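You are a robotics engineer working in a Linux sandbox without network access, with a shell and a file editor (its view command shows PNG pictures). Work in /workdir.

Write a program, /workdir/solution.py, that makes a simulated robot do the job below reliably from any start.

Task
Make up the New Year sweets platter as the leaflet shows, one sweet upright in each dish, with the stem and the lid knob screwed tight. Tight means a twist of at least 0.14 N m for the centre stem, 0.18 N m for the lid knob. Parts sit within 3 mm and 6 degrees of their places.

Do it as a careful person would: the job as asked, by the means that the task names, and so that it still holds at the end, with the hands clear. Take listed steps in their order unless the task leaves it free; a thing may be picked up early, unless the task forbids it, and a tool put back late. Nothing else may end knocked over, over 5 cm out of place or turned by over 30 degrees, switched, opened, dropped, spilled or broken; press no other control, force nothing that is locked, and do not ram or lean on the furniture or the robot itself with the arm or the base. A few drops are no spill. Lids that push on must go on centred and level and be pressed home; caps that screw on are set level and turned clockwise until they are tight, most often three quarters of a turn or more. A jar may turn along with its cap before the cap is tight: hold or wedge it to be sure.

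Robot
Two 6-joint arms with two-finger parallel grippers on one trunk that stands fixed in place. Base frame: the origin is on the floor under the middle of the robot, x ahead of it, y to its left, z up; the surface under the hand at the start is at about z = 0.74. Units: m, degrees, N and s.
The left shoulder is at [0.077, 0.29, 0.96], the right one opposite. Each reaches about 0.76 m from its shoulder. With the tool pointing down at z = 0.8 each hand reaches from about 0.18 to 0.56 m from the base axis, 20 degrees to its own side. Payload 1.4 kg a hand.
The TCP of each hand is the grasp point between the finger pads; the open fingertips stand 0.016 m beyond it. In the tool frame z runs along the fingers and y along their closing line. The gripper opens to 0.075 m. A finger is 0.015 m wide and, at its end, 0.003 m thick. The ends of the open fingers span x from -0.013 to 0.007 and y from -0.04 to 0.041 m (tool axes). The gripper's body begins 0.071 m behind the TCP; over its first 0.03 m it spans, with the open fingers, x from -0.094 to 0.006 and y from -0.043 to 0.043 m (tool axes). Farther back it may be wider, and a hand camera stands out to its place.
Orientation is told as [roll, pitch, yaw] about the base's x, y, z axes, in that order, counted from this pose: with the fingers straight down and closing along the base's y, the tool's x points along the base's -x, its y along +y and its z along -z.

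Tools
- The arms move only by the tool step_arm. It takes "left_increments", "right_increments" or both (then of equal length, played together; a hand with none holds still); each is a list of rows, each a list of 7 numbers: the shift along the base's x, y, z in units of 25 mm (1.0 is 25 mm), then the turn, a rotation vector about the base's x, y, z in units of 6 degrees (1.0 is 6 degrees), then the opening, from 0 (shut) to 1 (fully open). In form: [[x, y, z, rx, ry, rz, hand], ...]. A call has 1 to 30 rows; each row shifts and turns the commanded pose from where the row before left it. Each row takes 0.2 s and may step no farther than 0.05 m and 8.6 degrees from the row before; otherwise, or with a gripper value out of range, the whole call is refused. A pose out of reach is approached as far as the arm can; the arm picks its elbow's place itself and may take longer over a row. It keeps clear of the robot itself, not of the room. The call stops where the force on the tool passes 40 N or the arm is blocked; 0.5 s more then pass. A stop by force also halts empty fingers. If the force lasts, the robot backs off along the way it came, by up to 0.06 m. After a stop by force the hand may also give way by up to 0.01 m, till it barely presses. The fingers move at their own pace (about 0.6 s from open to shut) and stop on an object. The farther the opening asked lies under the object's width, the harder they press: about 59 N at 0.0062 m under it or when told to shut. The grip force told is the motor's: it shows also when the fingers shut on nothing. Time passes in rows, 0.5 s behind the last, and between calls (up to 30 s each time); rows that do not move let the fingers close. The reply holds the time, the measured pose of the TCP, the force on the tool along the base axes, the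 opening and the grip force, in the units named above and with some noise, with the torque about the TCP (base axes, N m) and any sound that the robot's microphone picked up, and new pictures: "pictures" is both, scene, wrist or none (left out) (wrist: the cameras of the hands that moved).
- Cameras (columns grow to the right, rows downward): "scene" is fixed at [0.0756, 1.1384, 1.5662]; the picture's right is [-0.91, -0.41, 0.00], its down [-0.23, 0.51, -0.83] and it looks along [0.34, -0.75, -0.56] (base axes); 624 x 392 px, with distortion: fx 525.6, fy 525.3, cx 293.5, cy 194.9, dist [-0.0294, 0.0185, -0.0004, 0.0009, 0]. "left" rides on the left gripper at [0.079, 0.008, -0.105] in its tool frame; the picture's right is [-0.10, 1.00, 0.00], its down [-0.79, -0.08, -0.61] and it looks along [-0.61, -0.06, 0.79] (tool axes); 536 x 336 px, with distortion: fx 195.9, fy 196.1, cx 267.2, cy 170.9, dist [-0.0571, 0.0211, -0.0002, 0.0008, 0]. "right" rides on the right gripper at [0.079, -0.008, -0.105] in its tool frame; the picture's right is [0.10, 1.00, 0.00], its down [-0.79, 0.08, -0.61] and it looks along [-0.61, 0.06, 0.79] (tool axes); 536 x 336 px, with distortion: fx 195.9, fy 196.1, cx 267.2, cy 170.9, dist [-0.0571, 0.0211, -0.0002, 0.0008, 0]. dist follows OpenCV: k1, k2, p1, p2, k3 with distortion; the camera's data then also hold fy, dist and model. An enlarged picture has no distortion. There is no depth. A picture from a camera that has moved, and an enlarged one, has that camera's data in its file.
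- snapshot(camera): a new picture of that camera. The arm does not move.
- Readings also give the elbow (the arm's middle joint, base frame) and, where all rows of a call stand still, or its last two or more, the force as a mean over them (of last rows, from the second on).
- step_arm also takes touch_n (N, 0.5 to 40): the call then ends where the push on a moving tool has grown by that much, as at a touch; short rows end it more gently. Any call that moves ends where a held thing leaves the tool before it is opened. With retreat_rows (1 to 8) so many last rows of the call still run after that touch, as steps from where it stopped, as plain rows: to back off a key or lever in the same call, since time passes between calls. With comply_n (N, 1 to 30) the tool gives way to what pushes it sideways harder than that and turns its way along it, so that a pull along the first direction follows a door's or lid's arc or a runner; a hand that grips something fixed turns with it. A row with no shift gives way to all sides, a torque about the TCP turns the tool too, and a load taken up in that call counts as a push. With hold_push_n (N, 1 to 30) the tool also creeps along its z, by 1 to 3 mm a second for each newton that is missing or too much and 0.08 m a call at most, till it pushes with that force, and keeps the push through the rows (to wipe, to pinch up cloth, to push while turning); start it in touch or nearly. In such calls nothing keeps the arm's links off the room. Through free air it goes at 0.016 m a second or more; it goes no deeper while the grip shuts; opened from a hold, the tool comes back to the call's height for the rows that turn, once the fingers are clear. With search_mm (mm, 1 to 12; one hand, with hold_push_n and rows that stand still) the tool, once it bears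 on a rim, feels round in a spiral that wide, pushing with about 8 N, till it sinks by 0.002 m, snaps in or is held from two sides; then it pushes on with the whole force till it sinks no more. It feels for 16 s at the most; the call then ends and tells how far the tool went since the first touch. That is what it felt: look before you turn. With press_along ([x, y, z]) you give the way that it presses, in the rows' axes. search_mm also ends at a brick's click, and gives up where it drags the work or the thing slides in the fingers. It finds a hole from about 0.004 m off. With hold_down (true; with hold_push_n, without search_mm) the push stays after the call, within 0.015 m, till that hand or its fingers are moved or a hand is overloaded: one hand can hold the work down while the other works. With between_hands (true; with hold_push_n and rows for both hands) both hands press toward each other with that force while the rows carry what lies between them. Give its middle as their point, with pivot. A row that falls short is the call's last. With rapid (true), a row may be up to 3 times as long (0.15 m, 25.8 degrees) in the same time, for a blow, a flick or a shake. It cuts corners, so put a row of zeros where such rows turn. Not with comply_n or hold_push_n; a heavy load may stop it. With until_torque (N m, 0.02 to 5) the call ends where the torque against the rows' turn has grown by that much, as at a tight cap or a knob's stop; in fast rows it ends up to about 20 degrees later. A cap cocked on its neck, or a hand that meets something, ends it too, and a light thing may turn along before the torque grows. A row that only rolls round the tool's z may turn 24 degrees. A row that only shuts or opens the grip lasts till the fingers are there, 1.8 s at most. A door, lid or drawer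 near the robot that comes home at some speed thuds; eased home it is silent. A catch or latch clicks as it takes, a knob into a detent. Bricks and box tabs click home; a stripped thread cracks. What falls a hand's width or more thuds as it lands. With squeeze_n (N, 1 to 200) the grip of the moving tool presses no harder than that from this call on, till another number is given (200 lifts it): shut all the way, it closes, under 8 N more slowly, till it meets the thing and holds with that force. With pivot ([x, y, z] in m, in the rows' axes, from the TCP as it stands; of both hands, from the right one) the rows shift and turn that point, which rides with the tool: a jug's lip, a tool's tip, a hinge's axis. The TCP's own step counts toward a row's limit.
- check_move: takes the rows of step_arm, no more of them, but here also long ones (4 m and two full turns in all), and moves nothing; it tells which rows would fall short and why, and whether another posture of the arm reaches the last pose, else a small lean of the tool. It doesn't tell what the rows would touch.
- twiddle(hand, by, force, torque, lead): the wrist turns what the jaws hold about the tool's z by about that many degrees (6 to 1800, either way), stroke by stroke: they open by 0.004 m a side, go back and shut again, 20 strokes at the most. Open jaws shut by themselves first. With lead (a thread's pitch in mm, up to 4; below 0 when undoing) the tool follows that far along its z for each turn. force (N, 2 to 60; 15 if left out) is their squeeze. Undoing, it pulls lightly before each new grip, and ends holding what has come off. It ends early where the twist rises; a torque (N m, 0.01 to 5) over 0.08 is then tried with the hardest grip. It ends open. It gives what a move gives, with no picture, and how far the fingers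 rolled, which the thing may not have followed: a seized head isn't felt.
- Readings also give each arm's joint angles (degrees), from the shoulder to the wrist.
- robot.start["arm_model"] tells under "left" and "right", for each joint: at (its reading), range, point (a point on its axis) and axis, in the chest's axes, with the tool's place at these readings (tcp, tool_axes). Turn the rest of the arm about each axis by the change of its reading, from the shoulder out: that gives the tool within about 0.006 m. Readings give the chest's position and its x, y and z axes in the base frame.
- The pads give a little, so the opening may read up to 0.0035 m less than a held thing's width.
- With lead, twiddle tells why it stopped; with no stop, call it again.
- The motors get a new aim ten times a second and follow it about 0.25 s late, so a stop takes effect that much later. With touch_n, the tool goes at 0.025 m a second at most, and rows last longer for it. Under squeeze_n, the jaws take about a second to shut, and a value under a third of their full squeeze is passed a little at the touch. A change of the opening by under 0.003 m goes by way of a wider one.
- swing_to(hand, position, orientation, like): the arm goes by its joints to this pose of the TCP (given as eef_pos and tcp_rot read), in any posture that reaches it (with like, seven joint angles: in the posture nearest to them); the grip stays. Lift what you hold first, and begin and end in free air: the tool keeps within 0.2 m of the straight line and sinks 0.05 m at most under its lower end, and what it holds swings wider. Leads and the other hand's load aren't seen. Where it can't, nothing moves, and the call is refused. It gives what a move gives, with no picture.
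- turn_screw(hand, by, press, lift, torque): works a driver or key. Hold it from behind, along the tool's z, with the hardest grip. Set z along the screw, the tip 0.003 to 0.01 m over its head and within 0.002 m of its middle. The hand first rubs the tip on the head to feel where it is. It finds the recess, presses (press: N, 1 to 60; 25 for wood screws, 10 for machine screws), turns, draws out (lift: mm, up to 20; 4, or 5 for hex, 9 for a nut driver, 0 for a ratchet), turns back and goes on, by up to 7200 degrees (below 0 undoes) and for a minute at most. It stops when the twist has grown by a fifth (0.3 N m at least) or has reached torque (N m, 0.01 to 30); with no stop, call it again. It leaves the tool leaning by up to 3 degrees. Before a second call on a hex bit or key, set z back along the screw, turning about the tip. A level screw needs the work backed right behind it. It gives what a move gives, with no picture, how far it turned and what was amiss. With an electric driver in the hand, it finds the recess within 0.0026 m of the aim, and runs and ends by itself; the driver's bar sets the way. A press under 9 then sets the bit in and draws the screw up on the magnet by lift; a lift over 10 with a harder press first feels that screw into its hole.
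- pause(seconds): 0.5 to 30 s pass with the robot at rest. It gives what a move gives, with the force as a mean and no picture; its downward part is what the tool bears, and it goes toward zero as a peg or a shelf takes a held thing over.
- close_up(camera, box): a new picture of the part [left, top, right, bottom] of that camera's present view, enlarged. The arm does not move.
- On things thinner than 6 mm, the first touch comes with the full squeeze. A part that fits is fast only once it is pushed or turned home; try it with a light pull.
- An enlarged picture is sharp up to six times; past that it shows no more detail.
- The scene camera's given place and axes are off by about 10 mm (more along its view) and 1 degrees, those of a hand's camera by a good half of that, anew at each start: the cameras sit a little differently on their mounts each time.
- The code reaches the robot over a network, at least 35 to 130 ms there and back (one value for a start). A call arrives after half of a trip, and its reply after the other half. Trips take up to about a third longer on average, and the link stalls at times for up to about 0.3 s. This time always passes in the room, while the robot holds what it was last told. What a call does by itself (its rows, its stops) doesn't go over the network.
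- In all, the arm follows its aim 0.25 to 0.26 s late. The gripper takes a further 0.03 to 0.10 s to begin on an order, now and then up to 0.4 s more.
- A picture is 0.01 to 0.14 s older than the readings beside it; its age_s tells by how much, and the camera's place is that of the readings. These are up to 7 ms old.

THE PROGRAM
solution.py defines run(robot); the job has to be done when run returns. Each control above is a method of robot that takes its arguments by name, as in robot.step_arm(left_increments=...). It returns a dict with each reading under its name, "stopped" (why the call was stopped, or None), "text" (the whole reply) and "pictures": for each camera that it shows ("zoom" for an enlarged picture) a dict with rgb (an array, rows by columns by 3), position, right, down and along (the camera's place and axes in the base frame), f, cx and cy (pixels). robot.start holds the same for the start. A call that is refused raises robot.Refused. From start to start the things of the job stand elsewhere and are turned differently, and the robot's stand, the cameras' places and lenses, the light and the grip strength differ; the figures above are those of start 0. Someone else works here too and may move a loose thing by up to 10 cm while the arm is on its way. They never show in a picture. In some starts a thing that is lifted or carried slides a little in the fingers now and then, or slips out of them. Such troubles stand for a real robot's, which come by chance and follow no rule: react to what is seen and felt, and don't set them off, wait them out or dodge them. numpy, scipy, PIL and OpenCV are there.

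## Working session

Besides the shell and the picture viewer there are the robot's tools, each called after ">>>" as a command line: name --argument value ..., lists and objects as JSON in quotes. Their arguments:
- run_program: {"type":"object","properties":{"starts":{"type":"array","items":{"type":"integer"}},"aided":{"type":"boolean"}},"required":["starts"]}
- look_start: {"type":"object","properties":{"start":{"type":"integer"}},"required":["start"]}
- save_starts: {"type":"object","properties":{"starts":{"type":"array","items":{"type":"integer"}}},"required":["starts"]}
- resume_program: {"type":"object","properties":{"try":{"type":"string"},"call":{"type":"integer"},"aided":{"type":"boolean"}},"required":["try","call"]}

Start 0 reads:
time: 0.0
left_eef_pos: [0.3102, 0.1189, 0.9777]
left_tcp_rot: [-0.5, 0.0, -0.6]
left_ft_force: [0.0, -0.7, -0.4]
left_ft_torque: [0.02, -0.01, -0.03]
left_grip_width: 0.0748
left_grip_force: 0.1
left_joint angles: [31.5, 15.9, 0.0, 86.9, 76.9, 89.6, 30.9]
left_elbow: [0.1366, 0.2531, 1.2166]
right_eef_pos: [0.2988, -0.1477, 0.9933]
right_tcp_rot: [0.5, 0.2, 0.2]
right_ft_force: [1.1, 0.0, -0.4]
right_ft_torque: [0.02, 0.01, -0.01]
right_grip_width: 0.0749
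right_grip_force: 0.0
right_joint angles: [28.0, 10.8, 0.0, 89.7, 79.4, 89.5, 27.8]
right_elbow: [0.1223, -0.2679, 1.2172]
chest position: [0.0, -0.0001, 0.96]
chest axes: [[1.0, -0.0004, 0.0], [0.0004, 1.0, 0.0], [0.0, 0.0, 1.0]]
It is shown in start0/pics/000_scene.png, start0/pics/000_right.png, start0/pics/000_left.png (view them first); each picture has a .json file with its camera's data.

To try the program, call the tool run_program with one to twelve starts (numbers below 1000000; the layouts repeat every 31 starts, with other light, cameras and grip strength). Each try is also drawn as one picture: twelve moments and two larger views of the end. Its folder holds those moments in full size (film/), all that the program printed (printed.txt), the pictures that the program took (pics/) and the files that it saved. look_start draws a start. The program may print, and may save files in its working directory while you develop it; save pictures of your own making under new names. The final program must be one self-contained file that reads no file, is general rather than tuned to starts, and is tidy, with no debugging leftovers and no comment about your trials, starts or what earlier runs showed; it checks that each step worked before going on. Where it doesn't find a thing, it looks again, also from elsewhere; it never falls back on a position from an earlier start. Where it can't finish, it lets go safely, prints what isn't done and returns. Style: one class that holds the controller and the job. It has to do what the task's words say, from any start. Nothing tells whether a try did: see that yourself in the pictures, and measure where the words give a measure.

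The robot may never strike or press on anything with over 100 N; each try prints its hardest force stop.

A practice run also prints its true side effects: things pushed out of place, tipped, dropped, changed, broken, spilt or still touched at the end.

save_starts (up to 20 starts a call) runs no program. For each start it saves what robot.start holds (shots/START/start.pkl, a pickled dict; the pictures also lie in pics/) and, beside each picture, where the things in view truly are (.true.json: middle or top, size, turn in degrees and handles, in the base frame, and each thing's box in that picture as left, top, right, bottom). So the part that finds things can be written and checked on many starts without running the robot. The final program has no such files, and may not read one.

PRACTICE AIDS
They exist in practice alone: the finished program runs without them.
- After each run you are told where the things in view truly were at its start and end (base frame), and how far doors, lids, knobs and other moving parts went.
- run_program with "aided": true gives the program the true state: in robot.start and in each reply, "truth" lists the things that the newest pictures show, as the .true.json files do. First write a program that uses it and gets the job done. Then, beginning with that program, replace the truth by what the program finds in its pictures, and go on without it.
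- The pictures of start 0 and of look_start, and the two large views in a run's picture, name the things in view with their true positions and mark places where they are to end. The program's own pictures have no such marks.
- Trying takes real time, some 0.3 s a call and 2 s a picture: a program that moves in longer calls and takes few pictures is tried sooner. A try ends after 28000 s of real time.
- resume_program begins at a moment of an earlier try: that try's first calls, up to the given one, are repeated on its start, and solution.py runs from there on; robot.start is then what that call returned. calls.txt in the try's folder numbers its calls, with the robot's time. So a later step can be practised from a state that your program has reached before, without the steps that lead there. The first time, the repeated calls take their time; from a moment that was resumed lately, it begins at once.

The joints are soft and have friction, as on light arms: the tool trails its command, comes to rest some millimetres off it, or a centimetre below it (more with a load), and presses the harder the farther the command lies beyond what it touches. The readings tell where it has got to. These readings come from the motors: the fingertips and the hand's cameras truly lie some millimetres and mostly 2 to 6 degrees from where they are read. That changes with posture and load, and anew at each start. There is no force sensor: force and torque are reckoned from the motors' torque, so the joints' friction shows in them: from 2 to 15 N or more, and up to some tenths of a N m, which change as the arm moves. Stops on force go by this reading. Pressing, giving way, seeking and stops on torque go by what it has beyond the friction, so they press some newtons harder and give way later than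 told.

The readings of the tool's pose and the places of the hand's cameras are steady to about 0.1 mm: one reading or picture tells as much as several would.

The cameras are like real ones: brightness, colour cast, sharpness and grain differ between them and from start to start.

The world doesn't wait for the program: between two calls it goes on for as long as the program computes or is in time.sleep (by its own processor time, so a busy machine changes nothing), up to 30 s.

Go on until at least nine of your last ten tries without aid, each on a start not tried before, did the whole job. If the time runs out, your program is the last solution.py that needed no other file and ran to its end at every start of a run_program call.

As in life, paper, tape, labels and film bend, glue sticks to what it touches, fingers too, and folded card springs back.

```bash
cd /workdir; ls -laR . | head -50; cat start0/pics/*.json; nproc; free -g; python3 -c "import cv2, scipy, numpy; print(cv2.__version__, scipy.__version__, numpy.__version__)"; pip list 2>/dev/null
```

```text
.:
total 16
drwxr-xr-x  4 agent agent 4096 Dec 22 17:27 .
drwxr-xr-x 22 root  root  4096 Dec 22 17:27 ..
drwxr-xr-x  2 agent agent 4096 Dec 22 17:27 pics
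drwxr-xr-x  3 agent agent 4096 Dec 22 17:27 start0

./pics:
total 8
drwxr-xr-x 2 agent agent 4096 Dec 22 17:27 .
drwxr-xr-x 4 agent agent 4096 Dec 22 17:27 ..

./start0:
total 12
drwxr-xr-x 3 agent agent 4096 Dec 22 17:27 .
drwxr-xr-x 4 agent agent 4096 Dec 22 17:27 ..
drwxr-xr-x 2 agent agent 4096 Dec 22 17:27 pics

./start0/pics:
total 832
drwxr-xr-x 2 agent agent   4096 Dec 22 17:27 .
drwxr-xr-x 3 agent agent   4096 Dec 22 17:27 ..
-rw-r--r-- 1 agent agent    279 Jan  1  1970 000_left.json
-rw-r--r-- 1 agent agent 251008 Jan  1  1970 000_left.png
-rw-r--r-- 1 agent agent    275 Jan  1  1970 000_right.json
-rw-r--r-- 1 agent agent 241369 Jan  1  1970 000_right.png
-rw-r--r-- 1 agent agent    277 Jan  1  1970 000_scene.json
-rw-r--r-- 1 agent agent 334849 Jan  1  1970 000_scene.png
{"position": [0.2306, 0.1282, 1.0824], "right": [0.1068, 0.9942, -0.0092], "down": [0.7865, -0.0789, 0.6125], "along": [0.6083, -0.0727, -0.7904], "f": 195.9, "cx": 267.2, "cy": 170.9, "fy": 196.1, "dist": [-0.0571, 0.0211, -0.0002, 0.0008, 0], "model": "radial", "age_s": 0.049}{"position": [0.22, -0.1562, 1.0981], "right": [-0.1022, 0.9947, 0.0079], "down": [0.7896, 0.0763, 0.6088], "along": [0.605, 0.0685, -0.7932], "f": 195.9, "cx": 267.2, "cy": 170.9, "fy": 196.1, "dist": [-0.0571, 0.0211, -0.0002, 0.0008, 0], "model": "radial", "age_s": 0.022}{"position": [0.0756, 1.1384, 1.5662], "right": [-0.9131, -0.4078, 0.0], "down": [-0.2299, 0.5147, -0.826], "along": [0.3368, -0.7542, -0.5637], "f": 525.6, "cx": 293.5, "cy": 194.9, "fy": 525.3, "dist": [-0.0294, 0.0185, -0.0004, 0.0009, 0], "model": "radial", "age_s": 0.043}2
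               total        used        free      shared  buff/cache   available
Mem:               3           0           3           0           0           3
Swap:              0           0           0
4.12.0 1.16.1 2.3.5
```

View /workdir/start0/pics/000_scene.png

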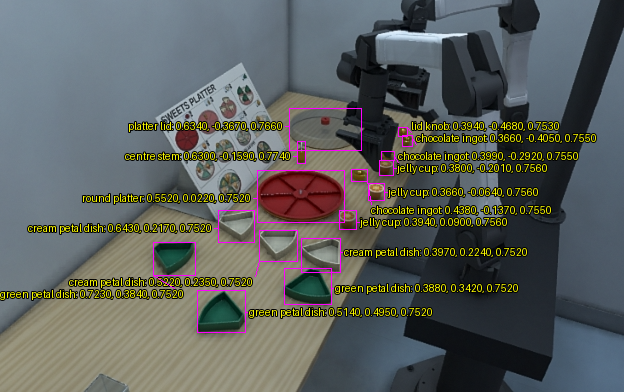

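View /workdir/start0/pics/000_left.png

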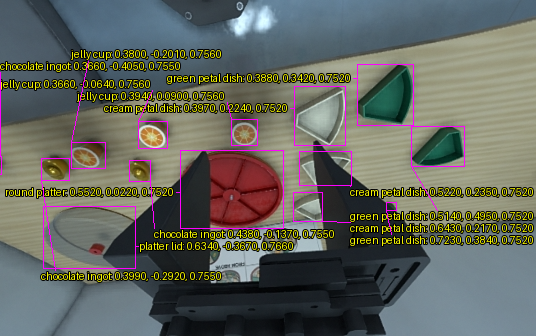

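View /workdir/start0/pics/000_right.png

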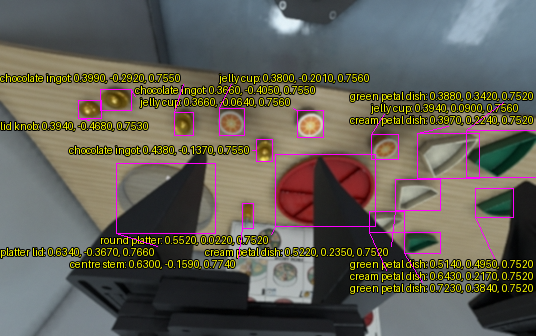

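>>> save_starts --starts '[0,1,2,3,4,5,6,7,8,9,10,11,12,13,14,15,16,17,18,19]'

```text
shots/0: start.pkl, pics/000_scene.true.json, pics/000_right.true.json, pics/000_left.true.json
shots/1: start.pkl, pics/000_scene.true.json, pics/000_right.true.json, pics/000_left.true.json
shots/2: start.pkl, pics/000_scene.true.json, pics/000_right.true.json, pics/000_left.true.json
shots/3: start.pkl, pics/000_scene.true.json, pics/000_right.true.json, pics/000_left.true.json
shots/4: start.pkl, pics/000_scene.true.json, pics/000_right.true.json, pics/000_left.true.json
shots/5: start.pkl, pics/000_scene.true.json, pics/000_right.true.json, pics/000_left.true.json
shots/6: start.pkl, pics/000_scene.true.json, pics/000_right.true.json, pics/000_left.true.json
shots/7: start.pkl, pics/000_scene.true.json, pics/000_right.true.json, pics/000_left.true.json
shots/8: start.pkl, pics/000_scene.true.json, pics/000_right.true.json, pics/000_left.true.json
shots/9: start.pkl, pics/000_scene.true.json, pics/000_right.true.json, pics/000_left.true.json
shots/10: start.pkl, pics/000_scene.true.json, pics/000_right.true.json, pics/000_left.true.json
shots/11: start.pkl, pics/000_scene.true.json, pics/000_right.true.json, pics/000_left.true.json
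shots/12: start.pkl, pics/000_scene.true.json, pics/000_right.true.json, pics/000_left.true.json
shots/13: start.pkl, pics/000_scene.true.json, pics/000_right.true.json, pics/000_left.true.json
shots/14: start.pkl, pics/000_scene.true.json, pics/000_right.true.json, pics/000_left.true.json
shots/15: start.pkl, pics/000_scene.true.json, pics/000_right.true.json, pics/000_left.true.json
shots/16: start.pkl, pics/000_scene.true.json, pics/000_right.true.json, pics/000_left.true.json
shots/17: start.pkl, pics/000_scene.true.json, pics/000_right.true.json, pics/000_left.true.json
shots/18: start.pkl, pics/000_scene.true.json, pics/000_right.true.json, pics/000_left.true.json
shots/19: start.pkl, pics/000_scene.true.json, pics/000_right.true.json, pics/000_left.true.json
```

```bash
cd /workdir; cat > solution.py <<'EOF'
import numpy as np
from PIL import Image
def run(robot):
    print({k:v for k,v in robot.start.items() if k not in('pictures',)})
    r=robot.close_up(camera='scene', box=[150,55,290,225])
    print(r['text'])
    print({k:(v if k!='rgb' else v.shape) for k,v in r['pictures']['zoom'].items()})
    r=robot.close_up(camera='scene', box=[160,60,264,140])
    r=robot.close_up(camera='scene', box=[180,125,284,220])
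    r=robot.close_up(camera='scene', box=[250,160,354,230])
    r=robot.close_up(camera='scene', box=[275,100,379,170])
    r=robot.close_up(camera='scene', box=[330,115,434,235])
    r=robot.close_up(camera='scene', box=[200,205,350,335])
EOF
```

```text
(no output)
```

>>> run_program --starts '[0]' --aided true

```text
start 0: the program ran to its end; ended at 0 s after 7 calls; force stops 0; side effects: none; picture: runs/002_start0/film.png
truly, at the start (base frame, m): round platter middle [0.552, 0.022, 0.752], turned -90.0 degrees; cream petal dish middle [0.397, 0.224, 0.752], turned -10.0 degrees; jelly cup middle [0.394, 0.09, 0.756], turned -176.0 degrees; green petal dish middle [0.388, 0.342, 0.752], turned 10.0 degrees; chocolate ingot middle [0.438, -0.137, 0.755], turned 2.0 degrees; cream petal dish middle [0.522, 0.235, 0.752], turned 85.0 degrees; jelly cup middle [0.366, -0.064, 0.756], turned -170.0 degrees; green petal dish middle [0.514, 0.495, 0.752], turned -90.0 degrees; chocolate ingot middle [0.366, -0.405, 0.755], turned 99.0 degrees; cream petal dish middle [0.643, 0.217, 0.752], turned 102.0 degrees; jelly cup middle [0.38, -0.201, 0.756], turned 128.0 degrees; green petal dish middle [0.723, 0.384, 0.752], turned 88.0 degrees; chocolate ingot middle [0.399, -0.292, 0.755], turned 160.0 degrees; platter lid middle [0.634, -0.367, 0.766], turned -165.0 degrees; centre stem middle [0.63, -0.159, 0.774], turned -93.0 degrees; lid knob middle [0.394, -0.468, 0.753], turned -107.0 degrees
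truly, at the end (base frame, m): round platter middle [0.552, 0.022, 0.752], turned -90.0 degrees; cream petal dish middle [0.397, 0.224, 0.752], turned -10.0 degrees; jelly cup middle [0.394, 0.09, 0.756], turned -176.0 degrees; green petal dish middle [0.388, 0.342, 0.752], turned 10.0 degrees; chocolate ingot middle [0.438, -0.137, 0.755], turned 2.0 degrees; cream petal dish middle [0.522, 0.235, 0.752], turned 85.0 degrees; jelly cup middle [0.366, -0.064, 0.756], turned -170.0 degrees; green petal dish middle [0.514, 0.495, 0.752], turned -90.0 degrees; chocolate ingot middle [0.366, -0.405, 0.755], turned 99.0 degrees; cream petal dish middle [0.643, 0.217, 0.752], turned 102.0 degrees; jelly cup middle [0.38, -0.201, 0.756], turned 128.0 degrees; green petal dish middle [0.723, 0.384, 0.752], turned 88.0 degrees; chocolate ingot middle [0.399, -0.292, 0.755], turned 160.0 degrees; platter lid middle [0.634, -0.367, 0.766], turned -165.0 degrees; centre stem middle [0.63, -0.159, 0.774], turned -93.0 degrees; lid knob middle [0.394, -0.468, 0.753], turned -107.0 degrees
 'foot_top_z': [0.74, 0.772]}, {'name': 'green petal dish', 'centre': [0.723, 0.384, 0.752], 'size': [0.104, 0.084, 0.024], 'yaw': 88.0, 'tilt': 0, 'foot_top_z': [0.74, 0.764]}, {'name': 'chocolate ingot', 'centre': [0.399, -0.292, 0.755], 'size': [0.048, 0.033, 0.031], 'yaw': 160.0, 'tilt': 0, 'foot_top_z': [0.74, 0.771]}, {'name': 'platter lid', 'centre': [0.634, -0.367, 0.766], 'size': [0.236, 0.232, 0.051], 'yaw': -165.0, 'tilt': 0, 'foot_top_z': [0.74, 0.791]}, {'name': 'centre stem', 'centre': [0.63, -0.159, 0.774], 'size': [0.025, 0.025, 0.068], 'yaw': -93.0, 'tilt': 0, 'foot_top_z': [0.74, 0.808]}, {'name': 'lid knob', 'centre': [0.394, -0.468, 0.753], 'size': [0.028, 0.028, 0.026], 'yaw':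 -107.0, 'tilt': 0, 'foot_top_z': [0.74, 0.765]}], 'arm_model': {'left': {'at': [31.5, 15.89, 0.0, 86.92, 76.93, 89.63, 30.92], 'range': [[-148.0, 173.0], [-88.0, 118.0], [0.0, 0.0], [2.0, 175.0], [-88.0, 88.0], [2.0, 178.0], [-118.0, 118.0]], 'point': [[0.06, 0.3, -0.0409], [0.077, 0.2895, 0.0], [0.077, 0.2895, 0.0], [0.1387, 0.2518, 0.2539], [0.3537, 0.12, 0.2581], [0.3877, 0.0992, 0.1843], [0.354, 0.1196, 0.1488]], 'axis': [[0.0, 0.0, -1.0], [0.5225, 0.8527, 0.0], [0.0, 0.0, 0.0], [0.5225, 0.8527, 0.0], [0.5225, 0.8527, 0.0], [0.8527, -0.5225, 0.0046], [-0.0005, 0.0079, 1.0]], 'slides': [False, False, False, False, False, False, False], 'tcp': [0.3101, 0.119, 0.0178], 'tool_axes': [[-1.0, 0.0101, -0.0006], [0.0101, 0.9999, -0.0079], [0.0005, -0.0079, -1.0]]}, 'right': {'at': [28.03, 10.84, 0.0, 89.73, 79.42, 89.47, 27.79], 'range': [[-148.0, 173.0], [-88.0, 118.0], [0.0, 0.0], [2.0, 175.0], [-88.0, 88.0], [2.0, 178.0], [-118.0, 118.0]], 'point': [[0.06, -0.3, -0.0409], [0.0776, -0.2906, 0.0], [0.0776, -0.2906, 0.0], [0.1215, -0.2672, 0.2593], [0.3438, -0.1489, 0.2733], [0.3787, -0.1303, 0.1993], [0.3436, -0.1486, 0.164]], 'axis': [[0.0, 0.0, 1.0], [-0.47, 0.8827, 0.0], [0.0, 0.0, 0.0], [-0.47, 0.8827, 0.0], [-0.47, 0.8827, 0.0], [-0.8827, -0.47, -0.0002], [-0.0041, 0.0082, -1.0]], 'slides': [False, False, False, False, False, False, False], 'tcp': [0.2991, -0.1477, 0.0332], 'tool_axes': [[-1.0, -0.0042, 0.0041], [-0.0042, 1.0, 0.0082], [-0.0041, 0.0082, -1.0]]}}}
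2.27 times; it has an f, cx and cy of its own
{'position': array([0.0756, 1.1384, 1.5662]), 'right': array([-0.9131, -0.4078,  0.    ]), 'down': array([-0.2299,  0.5147, -0.826 ]), 'along': array([ 0.3368, -0.7542, -0.5637]), 'f': 1195.6, 'cx': 479.8, 'cy': 319.5, 'age_s': 0.037, 'rgb': (388, 624, 3)}
```

```bash
cd /workdir; ls -R runs; cat runs/002_start0/printed.txt | head -c 6000; echo; cat runs/002_start0/calls.txt; cat shots/0/pics/000_scene.true.json
```

```text
runs:
002_start0

runs/002_start0:
calls.txt
film
film.png
pics
printed.txt
solution.py

runs/002_start0/film:
00_0s.png
01_0s.png
02_0s.png
03_0s.png
04_0s.png
05_0s.png
06_0s.png
07_0s.png
08_0s.png
09_0s.png
10_0s.png
11_0s.png

runs/002_start0/pics:
000_left.json
000_left.png
000_right.json
000_right.png
000_scene.json
000_scene.png
001_zoom.json
001_zoom.png
002_zoom.json
002_zoom.png
003_zoom.json
003_zoom.png
004_zoom.json
004_zoom.png
005_zoom.json
005_zoom.png
006_zoom.json
006_zoom.png
007_zoom.json
007_zoom.png
{'stopped': None, 'text': 'time: 0.0\nleft_eef_pos: [0.3102, 0.1189, 0.9777]\nleft_tcp_rot: [-0.5, 0.0, -0.6]\nleft_ft_force: [0.0, -0.7, -0.4]\nleft_ft_torque: [0.02, -0.01, -0.03]\nleft_grip_width: 0.0748\nleft_grip_force: 0.1\nleft_joint angles: [31.5, 15.9, 0.0, 86.9, 76.9, 89.6, 30.9]\nleft_elbow: [0.1366, 0.2531, 1.2166]\nright_eef_pos: [0.2988, -0.1477, 0.9933]\nright_tcp_rot: [0.5, 0.2, 0.2]\nright_ft_force: [1.1, 0.0, -0.4]\nright_ft_torque: [0.02, 0.01, -0.01]\nright_grip_width: 0.0749\nright_grip_force: 0.0\nright_joint angles: [28.0, 10.8, 0.0, 89.7, 79.4, 89.5, 27.8]\nright_elbow: [0.1223, -0.2679, 1.2172]\nchest position: [0.0, -0.0001, 0.96]\nchest axes: [[1.0, -0.0004, 0.0], [0.0004, 1.0, 0.0], [0.0, 0.0, 1.0]]', 'time': 0.0, 'left_eef_pos': [0.3102, 0.1189, 0.9777], 'left_tcp_rot':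 [-0.5, 0.0, -0.6], 'left_ft_force': [0.0, -0.7, -0.4], 'left_ft_torque': [0.02, -0.01, -0.03], 'left_grip_width': 0.0748, 'left_grip_force': 0.1, 'left_joint angles': [31.5, 15.9, 0.0, 86.9, 76.9, 89.6, 30.9], 'left_elbow': [0.1366, 0.2531, 1.2166], 'right_eef_pos': [0.2988, -0.1477, 0.9933], 'right_tcp_rot': [0.5, 0.2, 0.2], 'right_ft_force': [1.1, 0.0, -0.4], 'right_ft_torque': [0.02, 0.01, -0.01], 'right_grip_width': 0.0749, 'right_grip_force': 0.0, 'right_joint angles': [28.0, 10.8, 0.0, 89.7, 79.4, 89.5, 27.8], 'right_elbow': [0.1223, -0.2679, 1.2172], 'chest position': [0.0, -0.0001, 0.96], 'chest axes': [[1.0, -0.0004, 0.0], [0.0004, 1.0, 0.0], [0.0, 0.0, 1.0]], 'truth': [{'name': 'round platter', 'centre': [0.552, 0.022, 0.752], 'size': [0.238, 0.238, 0.024], 'yaw': -90.0, 'tilt': 0, 'foot_top_z': [0.74, 0.764]}, {'name': 'cream petal dish', 'centre': [0.397, 0.224, 0.752], 'size': [0.104, 0.084, 0.024], 'yaw': -10.0, 'tilt': 0, 'foot_top_z': [0.74, 0.764]}, {'name': 'jelly cup', 'centre': [0.394, 0.09, 0.756], 'size': [0.044, 0.044, 0.032], 'yaw': -176.0, 'tilt': 0, 'foot_top_z': [0.74, 0.772]}, {'name': 'green petal dish', 'centre': [0.388, 0.342, 0.752], 'size': [0.104, 0.084, 0.024], 'yaw': 10.0, 'tilt': 0, 'foot_top_z': [0.74, 0.764]}, {'name': 'chocolate ingot', 'centre': [0.438, -0.137, 0.755], 'size': [0.048, 0.033, 0.031], 'yaw': 2.0, 'tilt': 0, 'foot_top_z': [0.74, 0.771]}, {'name': 'cream petal dish', 'centre': [0.522, 0.235, 0.752], 'size': [0.104, 0.084, 0.024], 'yaw': 85.0, 'tilt': 0, 'foot_top_z': [0.74, 0.764]}, {'name': 'jelly cup', 'centre': [0.366, -0.064, 0.756], 'size': [0.044, 0.044, 0.032], 'yaw': -170.0, 'tilt': 0, 'foot_top_z': [0.74, 0.772]}, {'name': 'green petal dish', 'centre': [0.514, 0.495, 0.752], 'size': [0.104, 0.084, 0.024], 'yaw':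 -90.0, 'tilt': 0, 'foot_top_z': [0.74, 0.764]}, {'name': 'chocolate ingot', 'centre': [0.366, -0.405, 0.755], 'size': [0.048, 0.033, 0.031], 'yaw': 99.0, 'tilt': 0, 'foot_top_z': [0.74, 0.771]}, {'name': 'cream petal dish', 'centre': [0.643, 0.217, 0.752], 'size': [0.104, 0.084, 0.024], 'yaw': 102.0, 'tilt': 0, 'foot_top_z': [0.74, 0.764]}, {'name': 'jelly cup', 'centre': [0.38, -0.201, 0.756], 'size': [0.044, 0.044, 0.032], 'yaw': 128.0, 'tilt': 0, 'foot_top_z': [0.74, 0.772]}, {'name': 'green petal dish', 'centre': [0.723, 0.384, 0.752], 'size': [0.104, 0.084, 0.024], 'yaw': 88.0, 'tilt': 0, 'foot_top_z': [0.74, 0.764]}, {'name': 'chocolate ingot', 'centre': [0.399, -0.292, 0.755], 'size': [0.048, 0.033, 0.031], 'yaw': 160.0, 'tilt': 0, 'foot_top_z': [0.74, 0.771]}, {'name': 'platter lid', 'centre': [0.634, -0.367, 0.766], 'size': [0.236, 0.232, 0.051], 'yaw': -165.0, 'tilt': 0, 'foot_top_z': [0.74, 0.791]}, {'name': 'centre stem', 'centre': [0.63, -0.159, 0.774], 'size': [0.025, 0.025, 0.068], 'yaw': -93.0, 'tilt': 0, 'foot_top_z': [0.74, 0.808]}, {'name': 'lid knob', 'centre': [0.394, -0.468, 0.753], 'size': [0.028, 0.028, 0.026], 'yaw': -107.0, 'tilt': 0, 'foot_top_z': [0.74, 0.765]}], 'arm_model': {'left': {'at': [31.5, 15.89, 0.0, 86.92, 76.93, 89.63, 30.92], 'range': [[-148.0, 173.0], [-88.0, 118.0], [0.0, 0.0], [2.0, 175.0], [-88.0, 88.0], [2.0, 178.0], [-118.0, 118.0]], 'point': [[0.06, 0.3, -0.0409], [0.077, 0.2895, 0.0], [0.077, 0.2895, 0.0], [0.1387, 0.2518, 0.2539], [0.3537, 0.12, 0.2581], [0.3877, 0.0992, 0.1843], [0.354, 0.1196, 0.1488]], 'axis': [[0.0, 0.0, -1.0], [0.5225, 0.8527, 0.0], [0.0, 0.0, 0.0], [0.5225, 0.8527, 0.0], [0.5225, 0.8527, 0.0], [0.8527, -0.5225, 0.0046], [-0.0005, 0.0079, 1.0]], 'slides': [False, False, False, False, False, False, False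], 'tcp': [0.3101, 0.119, 0.0178], 'tool_axes': [[-1.0, 0.0101, -0.0006], [0.0101, 0.9999, -0.0079], [0.0005, -0.0079, -1.0]]}, 'right': {'at': [28.03, 10.84, 0.0, 89.73, 79.42, 89.47, 27.79], 'range': [[-148.0, 173.0], [-88.0, 118.0], [0.0, 0.0], [2.0, 175.0], [-88.0, 88.0], [2.0, 178.0], [-118.0, 118.0]], 'point': [[0.06, -0.3, -0.0409], [0.0776, -0.2906, 0.0], [0.0776, -0.2906, 0.0], [0.1215, -0.2672, 0.2593], [0.3438, -0.1489, 0.2733], [0.3787, -0.1303, 0.1993], [0.3436, -0.1486, 0.164]], 'axis': [[0.0, 0.0, 1.0], [-0.47, 0.8827, 0.0], [0.0, 0.0, 0.0], [-0.47, 0.8827, 0.0], [-0.47, 0.8827, 0.0], [-0.8827, -0.47, -0.0002], [-0.0041, 0.0082, -1.0]], 'slides': [False, False, False, False, False, False, False], 'tcp': [0.2991, -0.1477, 0.0332], 'tool_axes': [[-1.0, -0.0042, 0.0041], [-0.0042, 1.0, 0.0082], [-0.0041, 0.0082, -1.0]]}}}
2.27 times; it has an f, cx and cy of its own
{'position': array([0.0756, 1.1384, 1.5662]), 'right': array([-0.9131, -0.4078,  0.    ]), 'down': array([-0.2299,  0.5147, -0.826 ]), 'along': array([ 0.3368, -0.7542, -0.5637]), 'f': 1195.6, 'cx': 479.8, 'cy': 319.5, 'age_s': 0.037, 'rgb': (388, 624, 3)}

1 0.1 s close_up
2 0.1 s close_up
3 0.2 s close_up
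4 0.2 s close_up
5 0.3 s close_up
6 0.4 s close_up
7 0.4 s close_up
{"time_s": 0.0, "things": [{"name": "round platter", "centre": [0.552, 0.022, 0.752], "size": [0.238, 0.238, 0.024], "yaw": -90.0, "tilt": 0, "foot_top_z": [0.74, 0.764], "box": [257, 170, 344, 222]}, {"name": "cream petal dish", "centre": [0.397, 0.224, 0.752], "size": [0.104, 0.084, 0.024], "yaw": -10.0, "tilt": 0, "foot_top_z": [0.74, 0.764], "box": [301, 238, 340, 272]}, {"name": "jelly cup", "centre": [0.394, 0.09, 0.756], "size": [0.044, 0.044, 0.032], "yaw": -176.0, "tilt": 0, "foot_top_z": [0.74, 0.772], "box": [339, 210, 356, 229]}, {"name": "green petal dish", "centre": [0.388, 0.342, 0.752], "size": [0.104, 0.084, 0.024], "yaw": 10.0, "tilt": 0, "foot_top_z": [0.74, 0.764], "box": [284, 268, 331, 304]}, {"name": "chocolate ingot", "centre": [0.438, -0.137, 0.755], "size": [0.048, 0.033, 0.031], "yaw": 2.0, "tilt": 0, "foot_top_z": [0.74, 0.771], "box": [351, 169, 367, 181]}, {"name": "cream petal dish", "centre": [0.522, 0.235, 0.752], "size": [0.104, 0.084, 0.024], "yaw": 85.0, "tilt": 0, "foot_top_z": [0.74, 0.764], "box": [259, 230, 297, 261]}, {"name": "jelly cup", "centre": [0.366, -0.064, 0.756], "size": [0.044, 0.044, 0.032], "yaw": -170.0, "tilt": 0, "foot_top_z": [0.74, 0.772], "box": [368, 183, 384, 200]}, {"name": "green petal dish", "centre": [0.514, 0.495, 0.752], "size": [0.104, 0.084, 0.024], "yaw": -90.0, "tilt": 0, "foot_top_z": [0.74, 0.764], "box": [197, 290, 245, 332]}, {"name": "chocolate ingot", "centre": [0.366, -0.405, 0.755], "size": [0.048, 0.033, 0.031], "yaw": 99.0, "tilt": 0, "foot_top_z": [0.74, 0.771], "box": [402, 135, 412, 146]}, {"name": "cream petal dish", "centre": [0.643, 0.217, 0.752], "size": [0.104, 0.084, 0.024], "yaw": 102.0, "tilt": 0, "foot_top_z": [0.74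, 0.764], "box": [218, 210, 254, 242]}, {"name": "jelly cup", "centre": [0.38, -0.201, 0.756], "size": [0.044, 0.044, 0.032], "yaw": 128.0, "tilt": 0, "foot_top_z": [0.74, 0.772], "box": [379, 160, 393, 175]}, {"name": "green petal dish", "centre": [0.723, 0.384, 0.752], "size": [0.104, 0.084, 0.024], "yaw": 88.0, "tilt": 0, "foot_top_z": [0.74, 0.764], "box": [153, 242, 195, 275]}, {"name": "chocolate ingot", "centre": [0.399, -0.292, 0.755], "size": [0.048, 0.033, 0.031], "yaw": 160.0, "tilt": 0, "foot_top_z": [0.74, 0.771], "box": [381, 151, 394, 160]}, {"name": "platter lid", "centre": [0.634, -0.367, 0.766], "size": [0.236, 0.232, 0.051], "yaw": -165.0, "tilt": 0, "foot_top_z": [0.74, 0.791], "box": [289, 108, 361, 150]}, {"name": "centre stem", "centre": [0.63, -0.159, 0.774], "size": [0.025, 0.025, 0.068], "yaw": -93.0, "tilt": 0, "foot_top_z": [0.74, 0.808], "box": [297, 141, 305, 163]}, {"name": "lid knob", "centre": [0.394, -0.468, 0.753], "size": [0.028, 0.028, 0.026], "yaw": -107.0, "tilt": 0, "foot_top_z": [0.74, 0.765], "box": [398, 127, 407, 136]}]}
```

View /workdir/runs/002_start0/pics/001_zoom.png

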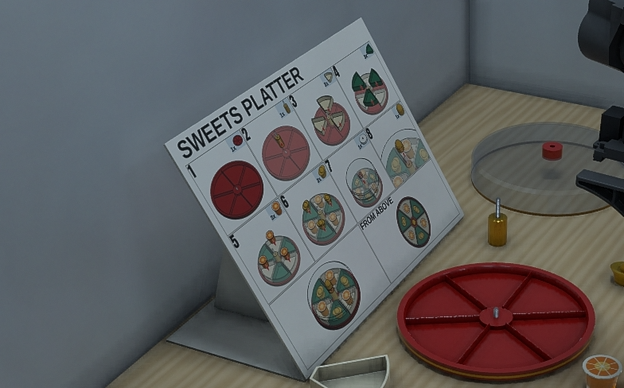

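View /workdir/runs/002_start0/pics/002_zoom.png

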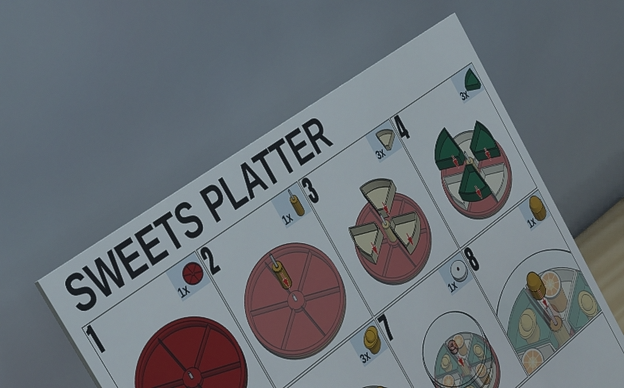

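View /workdir/runs/002_start0/pics/003_zoom.png

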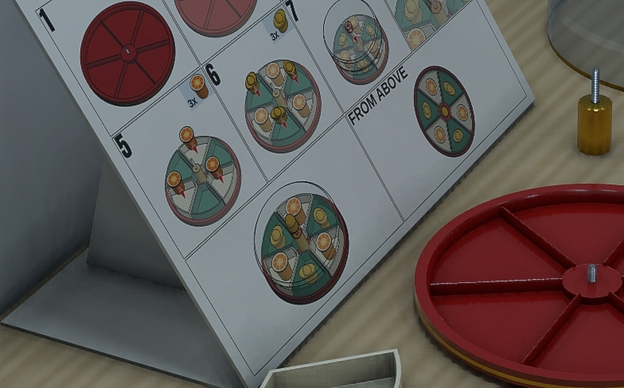

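View /workdir/runs/002_start0/pics/004_zoom.png

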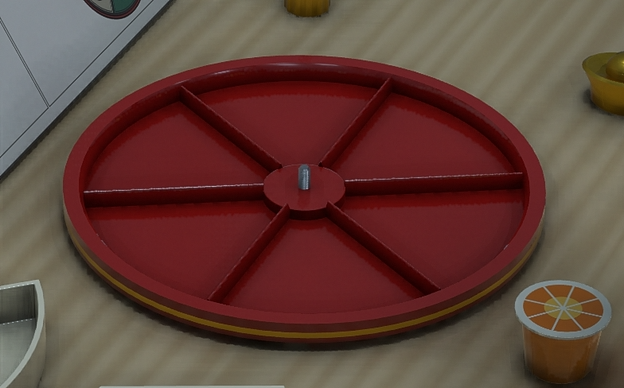

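View /workdir/runs/002_start0/pics/005_zoom.png

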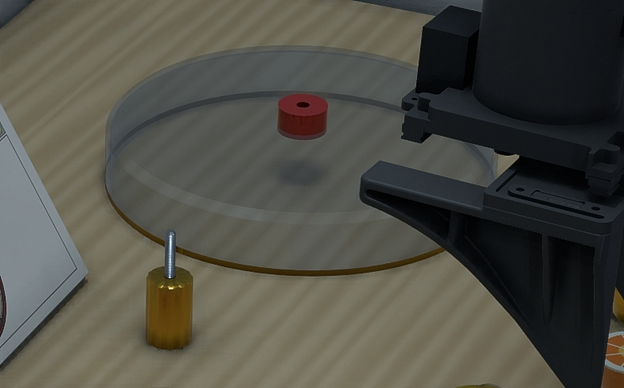

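View /workdir/runs/002_start0/pics/006_zoom.png

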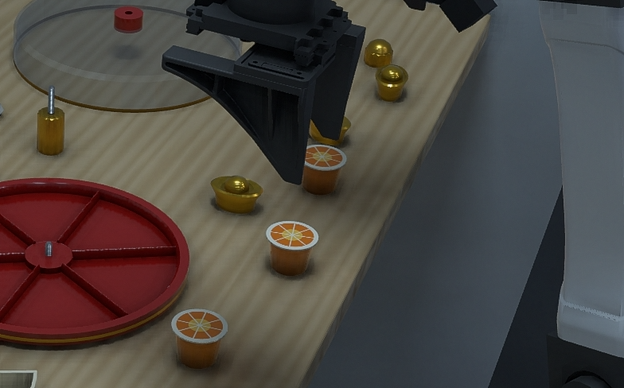

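View /workdir/runs/002_start0/pics/007_zoom.png

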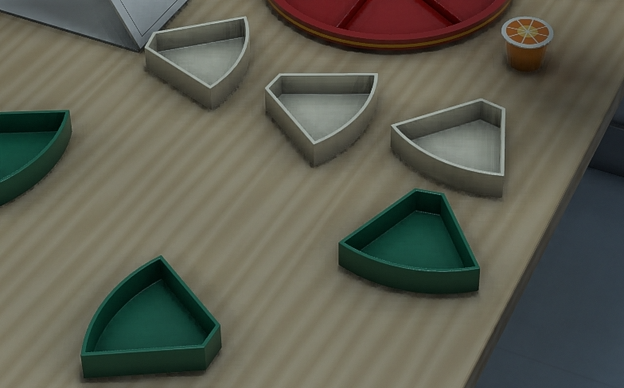

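```bash
cd /workdir; ls shots/1 shots/1/pics; mkdir -p tmp; python3 - <<'EOF'
import json,pickle,numpy as np
from PIL import Image
for s in range(20):
    t=json.load(open(f'shots/{s}/pics/000_scene.true.json'))['things']
    st=pickle.load(open(f'shots/{s}/start.pkl','rb'))
    print(s, 'scene',st['pictures']['scene']['position'], st['pictures']['scene']['f'],st['pictures']['left']['f'], st['left_eef_pos'], st['right_eef_pos'], st['chest position'], len(t))
    print('   ', '; '.join(f"{x['name'].split()[0][:5]}{x['name'].split()[-1][:4]} {x['centre'][0]:.2f},{x['centre'][1]:.2f},{x['yaw']:.0f}" for x in t), t[0]['foot_top_z'], t[0]['size'])
for k in range(2):
    W=Image.new('RGB',(624*3,392*4))
    for i in range(10):
        st=pickle.load(open(f'shots/{k*10+i}/start.pkl','rb'))
        W.paste(Image.fromarray(st['pictures']['scene']['rgb']),((i%3)*624,(i//3)*392))
    W.save(f'tmp/scenes{k}.png')
EOF
```

```text
shots/1:
pics
start.pkl

shots/1/pics:
000_left.json
000_left.png
000_left.true.json
000_right.json
000_right.png
000_right.true.json
000_scene.json
000_scene.png
000_scene.true.json
0 scene [0.0756 1.1384 1.5662] 525.6 195.9 [0.3102, 0.1189, 0.9777] [0.2988, -0.1477, 0.9933] [0.0, -0.0001, 0.96] 16
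    roundplat 0.55,0.02,-90; creamdish 0.40,0.22,-10; jellycup 0.39,0.09,-176; greendish 0.39,0.34,10; chocoingo 0.44,-0.14,2; creamdish 0.52,0.23,85; jellycup 0.37,-0.06,-170; greendish 0.51,0.49,-90; chocoingo 0.37,-0.41,99; creamdish 0.64,0.22,102; jellycup 0.38,-0.20,128; greendish 0.72,0.38,88; chocoingo 0.40,-0.29,160; plattlid 0.63,-0.37,-165; centrstem 0.63,-0.16,-93; lidknob 0.39,-0.47,-107 [0.74, 0.764] [0.238, 0.238, 0.024]
1 scene [ 0.0714 -0.5535  1.6836] 347.9 195.9 [0.3142, 0.108, 0.9844] [0.2948, -0.154, 0.9789] [-0.0001, 0.0, 0.96] 16
    roundplat 0.56,-0.04,-90; creamdish 0.40,0.15,0; jellycup 0.34,0.06,62; greendish 0.39,0.43,-107; chocoingo 0.36,-0.02,147; creamdish 0.62,0.17,169; jellycup 0.38,-0.16,136; greendish 0.43,0.30,166; chocoingo 0.62,-0.22,164; creamdish 0.77,0.26,-9; jellycup 0.37,-0.29,63; greendish 0.61,0.45,28; chocoingo 0.45,-0.42,103; plattlid 0.68,-0.41,-1; centrstem 0.53,-0.26,-131; lidknob 0.37,-0.53,115 [0.74, 0.764] [0.238, 0.238, 0.024]
2 scene [ 0.1833 -0.1363  1.873 ] 444.3 195.9 [0.288, 0.5621, 0.9569] [0.3227, -0.0775, 0.9562] [-0.0, -0.0001, 0.9601] 16
    roundplat 0.50,0.12,-86; creamdish 0.35,0.35,99; jellycup 0.30,0.20,103; greendish 0.35,0.60,79; chocoingo 0.31,0.10,-63; creamdish 0.50,0.34,94; jellycup 0.40,-0.12,-20; greendish 0.51,0.51,-89; chocoingo 0.59,-0.08,4; creamdish 0.60,0.33,90; jellycup 0.34,-0.04,-4; greendish 0.67,0.53,175; chocoingo 0.47,-0.21,-54; plattlid 0.67,-0.26,-4; centrstem 0.34,-0.20,-84; lidknob 0.41,-0.32,162 [0.74, 0.764] [0.238, 0.238, 0.024]
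3 scene [0.1097 0.7833 1.4406] 486.6 195.9 [0.2706, 0.0429, 0.9569] [0.3034, -0.2519, 0.9547] [0.0001, -0.0, 0.9601] 16
    roundplat 0.45,-0.03,-91; creamdish 0.30,0.20,179; jellycup 0.26,0.05,-29; greendish 0.28,0.34,166; chocoingo 0.25,-0.04,-91; creamdish 0.45,0.21,90; jellycup 0.26,-0.18,-152; greendish 0.42,0.35,90; chocoingo 0.33,-0.54,-76; creamdish 0.56,0.17,90; jellycup 0.28,-0.27,-127; greendish 0.57,0.36,139; chocoingo 0.29,-0.36,21; plattlid 0.47,-0.36,-90; centrstem 0.68,-0.30,123; lidknob 0.30,-0.42,174 [0.74, 0.764] [0.238, 0.238, 0.024]
4 scene [ 0.2144 -0.0565  1.8658] 395.3 195.9 [0.3229, 0.5253, 0.9555] [0.2631, -0.4592, 1.017] [-0.0002, -0.0001, 0.96] 16
    roundplat 0.60,0.01,-90; creamdish 0.45,0.22,10; jellycup 0.41,0.12,-67; greendish 0.46,0.47,101; chocoingo 0.44,0.05,73; creamdish 0.57,0.22,92; jellycup 0.44,-0.02,-81; greendish 0.59,0.37,-103; chocoingo 0.49,-0.19,-52; creamdish 0.69,0.22,93; jellycup 0.49,-0.30,98; greendish 0.73,0.39,-41; chocoingo 0.46,-0.43,55; plattlid 0.68,-0.36,-104; centrstem 0.55,-0.14,103; lidknob 0.39,-0.23,-87 [0.74, 0.764] [0.238, 0.238, 0.024]
5 scene [0.0624 1.1023 1.6947] 525.6 195.9 [0.3058, 0.1216, 0.9575] [0.3547, -0.1713, 0.9559] [0.0001, 0.0001, 0.9599] 16
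    roundplat 0.50,0.07,-90; creamdish 0.34,0.28,101; jellycup 0.32,0.12,159; greendish 0.35,0.47,-68; chocoingo 0.48,-0.10,-169; creamdish 0.45,0.28,79; jellycup 0.36,-0.11,-100; greendish 0.50,0.51,-81; chocoingo 0.29,-0.10,127; creamdish 0.58,0.27,83; jellycup 0.31,-0.18,-94; greendish 0.63,0.41,-60; chocoingo 0.34,-0.29,99; plattlid 0.51,-0.28,-92; centrstem 0.59,-0.10,48; lidknob 0.33,-0.37,156 [0.74, 0.764] [0.238, 0.238, 0.024]
6 scene [-0.0303  0.8142  1.4228] 519.1 195.9 [0.253, 0.1094, 1.0146] [0.2928, -0.1579, 0.9838] [0.0, -0.0001, 0.9598] 16
    roundplat 0.51,0.01,-91; creamdish 0.33,0.22,144; jellycup 0.32,0.07,-106; greendish 0.36,0.42,82; chocoingo 0.31,-0.01,16; creamdish 0.51,0.22,-12; jellycup 0.31,-0.23,-55; greendish 0.47,0.41,-91; chocoingo 0.39,-0.16,-84; creamdish 0.74,0.30,86; jellycup 0.30,-0.11,45; greendish 0.63,0.49,-79; chocoingo 0.33,-0.34,-101; plattlid 0.57,-0.41,-166; centrstem 0.49,-0.19,17; lidknob 0.31,-0.43,106 [0.74, 0.764] [0.238, 0.238, 0.024]
7 scene [0.0215 1.3134 1.4071] 525.6 195.9 [0.3476, 0.2598, 0.9556] [0.2681, -0.0446, 0.9556] [0.0, 0.0002, 0.96] 16
    roundplat 0.51,0.07,-93; creamdish 0.35,0.29,88; jellycup 0.31,0.15,-117; greendish 0.36,0.43,105; chocoingo 0.52,-0.13,-29; creamdish 0.48,0.28,93; jellycup 0.33,-0.01,-63; greendish 0.49,0.43,-82; chocoingo 0.30,0.06,22; creamdish 0.59,0.27,92; jellycup 0.34,-0.17,-37; greendish 0.70,0.50,-167; chocoingo 0.34,-0.28,-122; plattlid 0.51,-0.34,93; centrstem 0.60,-0.13,-121; lidknob 0.42,-0.09,-160 [0.74, 0.764] [0.238, 0.238, 0.024]
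8 scene [-0.2634  1.2086  2.1424] 525.6 195.9 [0.2945, 0.1567, 1.0045] [0.3119, -0.1131, 0.9561] [-0.0001, 0.0, 0.9599] 16
    roundplat 0.56,0.06,-90; creamdish 0.40,0.27,-28; jellycup 0.38,0.16,19; greendish 0.39,0.42,-92; chocoingo 0.38,0.08,-130; creamdish 0.54,0.28,85; jellycup 0.37,-0.05,22; greendish 0.52,0.43,129; chocoingo 0.58,-0.12,172; creamdish 0.65,0.34,-179; jellycup 0.39,-0.46,60; greendish 0.69,0.51,-38; chocoingo 0.36,-0.37,58; plattlid 0.60,-0.34,-133; centrstem 0.66,-0.12,-110; lidknob 0.44,-0.13,46 [0.74, 0.764] [0.238, 0.238, 0.024]
9 scene [0.1877 0.5704 1.7201] 398.7 195.9 [0.2816, 0.4298, 1.0057] [0.3315, -0.2121, 0.9555] [0.0, 0.0, 0.9601] 16
    roundplat 0.51,-0.04,-90; creamdish 0.36,0.22,-156; jellycup 0.33,0.11,-38; greendish 0.35,0.39,59; chocoingo 0.32,0.01,5; creamdish 0.49,0.17,92; jellycup 0.32,-0.10,-100; greendish 0.48,0.43,-83; chocoingo 0.33,-0.24,7; creamdish 0.60,0.17,95; jellycup 0.54,-0.20,2; greendish 0.64,0.31,-99; chocoingo 0.30,-0.50,118; plattlid 0.52,-0.36,-90; centrstem 0.59,-0.19,-84; lidknob 0.34,-0.31,11 [0.74, 0.764] [0.238, 0.238, 0.024]
10 scene [-0.5378  0.963   2.0817] 525.6 195.9 [0.2619, 0.0758, 0.9981] [0.3021, -0.1397, 0.9559] [-0.0003, 0.0001, 0.96] 16
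    roundplat 0.50,0.02,-98; creamdish 0.34,0.26,6; jellycup 0.32,0.06,-108; greendish 0.35,0.39,-148; chocoingo 0.31,0.17,179; creamdish 0.49,0.24,84; jellycup 0.36,-0.16,72; greendish 0.49,0.37,-93; chocoingo 0.29,-0.06,69; creamdish 0.60,0.23,90; jellycup 0.32,-0.47,-125; greendish 0.72,0.38,143; chocoingo 0.31,-0.39,152; plattlid 0.51,-0.35,5; centrstem 0.55,-0.16,-27; lidknob 0.30,-0.26,166 [0.74, 0.764] [0.238, 0.238, 0.024]
11 scene [-0.0492  0.7694  1.9485] 467.7 195.9 [0.2752, 0.4437, 0.9536] [0.25, -0.4817, 0.9889] [-0.0001, -0.0001, 0.9599] 16
    roundplat 0.51,0.01,-90; creamdish 0.35,0.26,92; jellycup 0.31,0.14,-108; greendish 0.39,0.50,169; chocoingo 0.30,-0.01,-70; creamdish 0.50,0.24,88; jellycup 0.41,-0.15,-92; greendish 0.47,0.38,-84; chocoingo 0.54,-0.16,115; creamdish 0.60,0.23,90; jellycup 0.35,-0.27,22; greendish 0.60,0.41,-164; chocoingo 0.44,-0.52,138; plattlid 0.52,-0.32,-90; centrstem 0.71,-0.22,-133; lidknob 0.29,-0.37,2 [0.74, 0.764] [0.238, 0.238, 0.024]
12 scene [-0.5621  0.9609  2.1071] 525.6 195.9 [0.3242, 0.5223, 0.9557] [0.3037, -0.136, 0.9558] [-0.0, 0.0001, 0.9601] 16
    roundplat 0.48,0.02,-88; creamdish 0.30,0.27,-80; jellycup 0.31,0.11,-2; greendish 0.36,0.44,-178; chocoingo 0.31,-0.14,-73; creamdish 0.46,0.23,-69; jellycup 0.32,0.02,3; greendish 0.51,0.40,-103; chocoingo 0.52,-0.17,-122; creamdish 0.60,0.23,90; jellycup 0.29,-0.25,59; greendish 0.70,0.42,86; chocoingo 0.28,-0.33,118; plattlid 0.54,-0.37,-2; centrstem 0.45,-0.21,-143; lidknob 0.35,-0.39,128 [0.74, 0.764] [0.238, 0.238, 0.024]
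13 scene [-0.1678  1.2506  1.2894] 525.6 195.9 [0.3617, 0.3334, 0.9549] [0.2666, -0.0621, 0.9555] [-0.0001, 0.0, 0.9599] 16
    roundplat 0.51,0.11,-90; creamdish 0.30,0.36,-29; jellycup 0.34,0.25,30; greendish 0.35,0.55,-151; chocoingo 0.33,0.17,-33; creamdish 0.50,0.33,-123; jellycup 0.32,0.00,-93; greendish 0.47,0.49,-95; chocoingo 0.36,-0.18,93; creamdish 0.77,0.40,90; jellycup 0.46,-0.07,-16; greendish 0.64,0.46,-77; chocoingo 0.35,-0.29,-69; plattlid 0.54,-0.26,0; centrstem 0.60,-0.05,-168; lidknob 0.37,-0.07,-73 [0.74, 0.764] [0.238, 0.238, 0.024]
14 scene [-0.0113  0.7887  1.952 ] 525.6 195.9 [0.2697, 0.0485, 0.9559] [0.3367, -0.2046, 0.9553] [0.0001, -0.0001, 0.96] 16
    roundplat 0.56,-0.04,-90; creamdish 0.41,0.16,74; jellycup 0.35,0.05,10; greendish 0.41,0.39,-21; chocoingo 0.36,-0.04,19; creamdish 0.59,0.17,87; jellycup 0.34,-0.28,6; greendish 0.56,0.38,-179; chocoingo 0.45,-0.20,131; creamdish 0.78,0.25,72; jellycup 0.53,-0.20,-71; greendish 0.74,0.43,79; chocoingo 0.40,-0.55,99; plattlid 0.55,-0.37,-90; centrstem 0.70,-0.32,-55; lidknob 0.36,-0.39,64 [0.74, 0.764] [0.238, 0.238, 0.024]
15 scene [0.2203 0.9166 1.4821] 423.9 195.9 [0.3074, 0.2467, 0.986] [0.2904, -0.4141, 0.9517] [0.0001, -0.0001, 0.9601] 16
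    roundplat 0.56,0.12,-90; creamdish 0.39,0.40,57; jellycup 0.42,0.29,-103; greendish 0.41,0.59,-138; chocoingo 0.37,0.07,-158; creamdish 0.54,0.32,118; jellycup 0.40,0.21,92; greendish 0.55,0.53,86; chocoingo 0.57,-0.09,157; creamdish 0.71,0.38,3; jellycup 0.40,-0.07,-67; greendish 0.74,0.51,93; chocoingo 0.39,-0.29,120; plattlid 0.61,-0.33,-147; centrstem 0.50,-0.10,58; lidknob 0.40,-0.36,5 [0.74, 0.764] [0.238, 0.238, 0.024]
16 scene [0.1105 0.3673 1.8707] 397.4 195.9 [0.3119, 0.2975, 0.9545] [0.2708, -0.0212, 0.9559] [0.0002, -0.0001, 0.9601] 16
    roundplat 0.46,0.16,-90; creamdish 0.33,0.37,97; jellycup 0.27,0.27,-102; greendish 0.29,0.53,-31; chocoingo 0.29,0.18,9; creamdish 0.45,0.36,88; jellycup 0.30,0.07,-92; greendish 0.44,0.56,-95; chocoingo 0.52,-0.10,-38; creamdish 0.56,0.38,90; jellycup 0.31,-0.02,145; greendish 0.67,0.49,113; chocoingo 0.38,-0.11,-113; plattlid 0.49,-0.27,178; centrstem 0.47,-0.04,123; lidknob 0.24,-0.24,-115 [0.74, 0.764] [0.238, 0.238, 0.024]
17 scene [-0.0782  0.8605  1.429 ] 488.9 195.9 [0.2876, 0.168, 1.0105] [0.2774, -0.4399, 0.9802] [-0.0, 0.0001, 0.9601] 16
    roundplat 0.54,0.09,-96; creamdish 0.40,0.30,177; jellycup 0.53,0.45,28; greendish 0.42,0.43,-119; chocoingo 0.36,0.07,-44; creamdish 0.55,0.32,96; jellycup 0.35,-0.01,60; greendish 0.52,0.57,155; chocoingo 0.52,-0.08,-17; creamdish 0.66,0.33,90; jellycup 0.60,-0.08,-127; greendish 0.73,0.54,-136; chocoingo 0.39,-0.20,-156; plattlid 0.58,-0.34,3; centrstem 0.68,-0.14,52; lidknob 0.42,-0.37,-41 [0.74, 0.764] [0.238, 0.238, 0.024]
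18 scene [ 0.2898 -0.0728  1.8892] 387.2 195.9 [0.2706, 0.4479, 0.9954] [0.3417, -0.1959, 0.9557] [0.0001, -0.0002, 0.9598] 16
    roundplat 0.60,0.02,-93; creamdish 0.44,0.26,-154; jellycup 0.42,0.08,167; greendish 0.45,0.42,-161; chocoingo 0.40,-0.04,87; creamdish 0.57,0.21,93; jellycup 0.53,-0.17,94; greendish 0.57,0.39,-97; chocoingo 0.41,-0.13,-149; creamdish 0.70,0.23,97; jellycup 0.37,-0.23,-107; greendish 0.70,0.38,-178; chocoingo 0.41,-0.31,-158; plattlid 0.60,-0.35,-78; centrstem 0.62,-0.15,-150; lidknob 0.43,-0.43,-138 [0.74, 0.764] [0.238, 0.238, 0.024]
19 scene [ 0.0069 -0.3195  2.2208] 495.3 195.9 [0.2777, 0.4458, 1.0178] [0.3049, -0.1328, 0.9823] [0.0001, 0.0002, 0.9599] 16
    roundplat 0.54,0.01,-90; creamdish 0.40,0.24,110; jellycup 0.37,-0.00,53; greendish 0.40,0.42,-94; chocoingo 0.48,-0.15,-64; creamdish 0.52,0.23,87; jellycup 0.62,-0.19,-78; greendish 0.53,0.36,-90; chocoingo 0.39,-0.19,-100; creamdish 0.66,0.31,-62; jellycup 0.48,-0.35,109; greendish 0.69,0.48,-78; chocoingo 0.36,-0.36,121; plattlid 0.71,-0.41,140; centrstem 0.45,-0.28,53; lidknob 0.39,-0.50,-55 [0.74, 0.764] [0.238, 0.238, 0.024]
```

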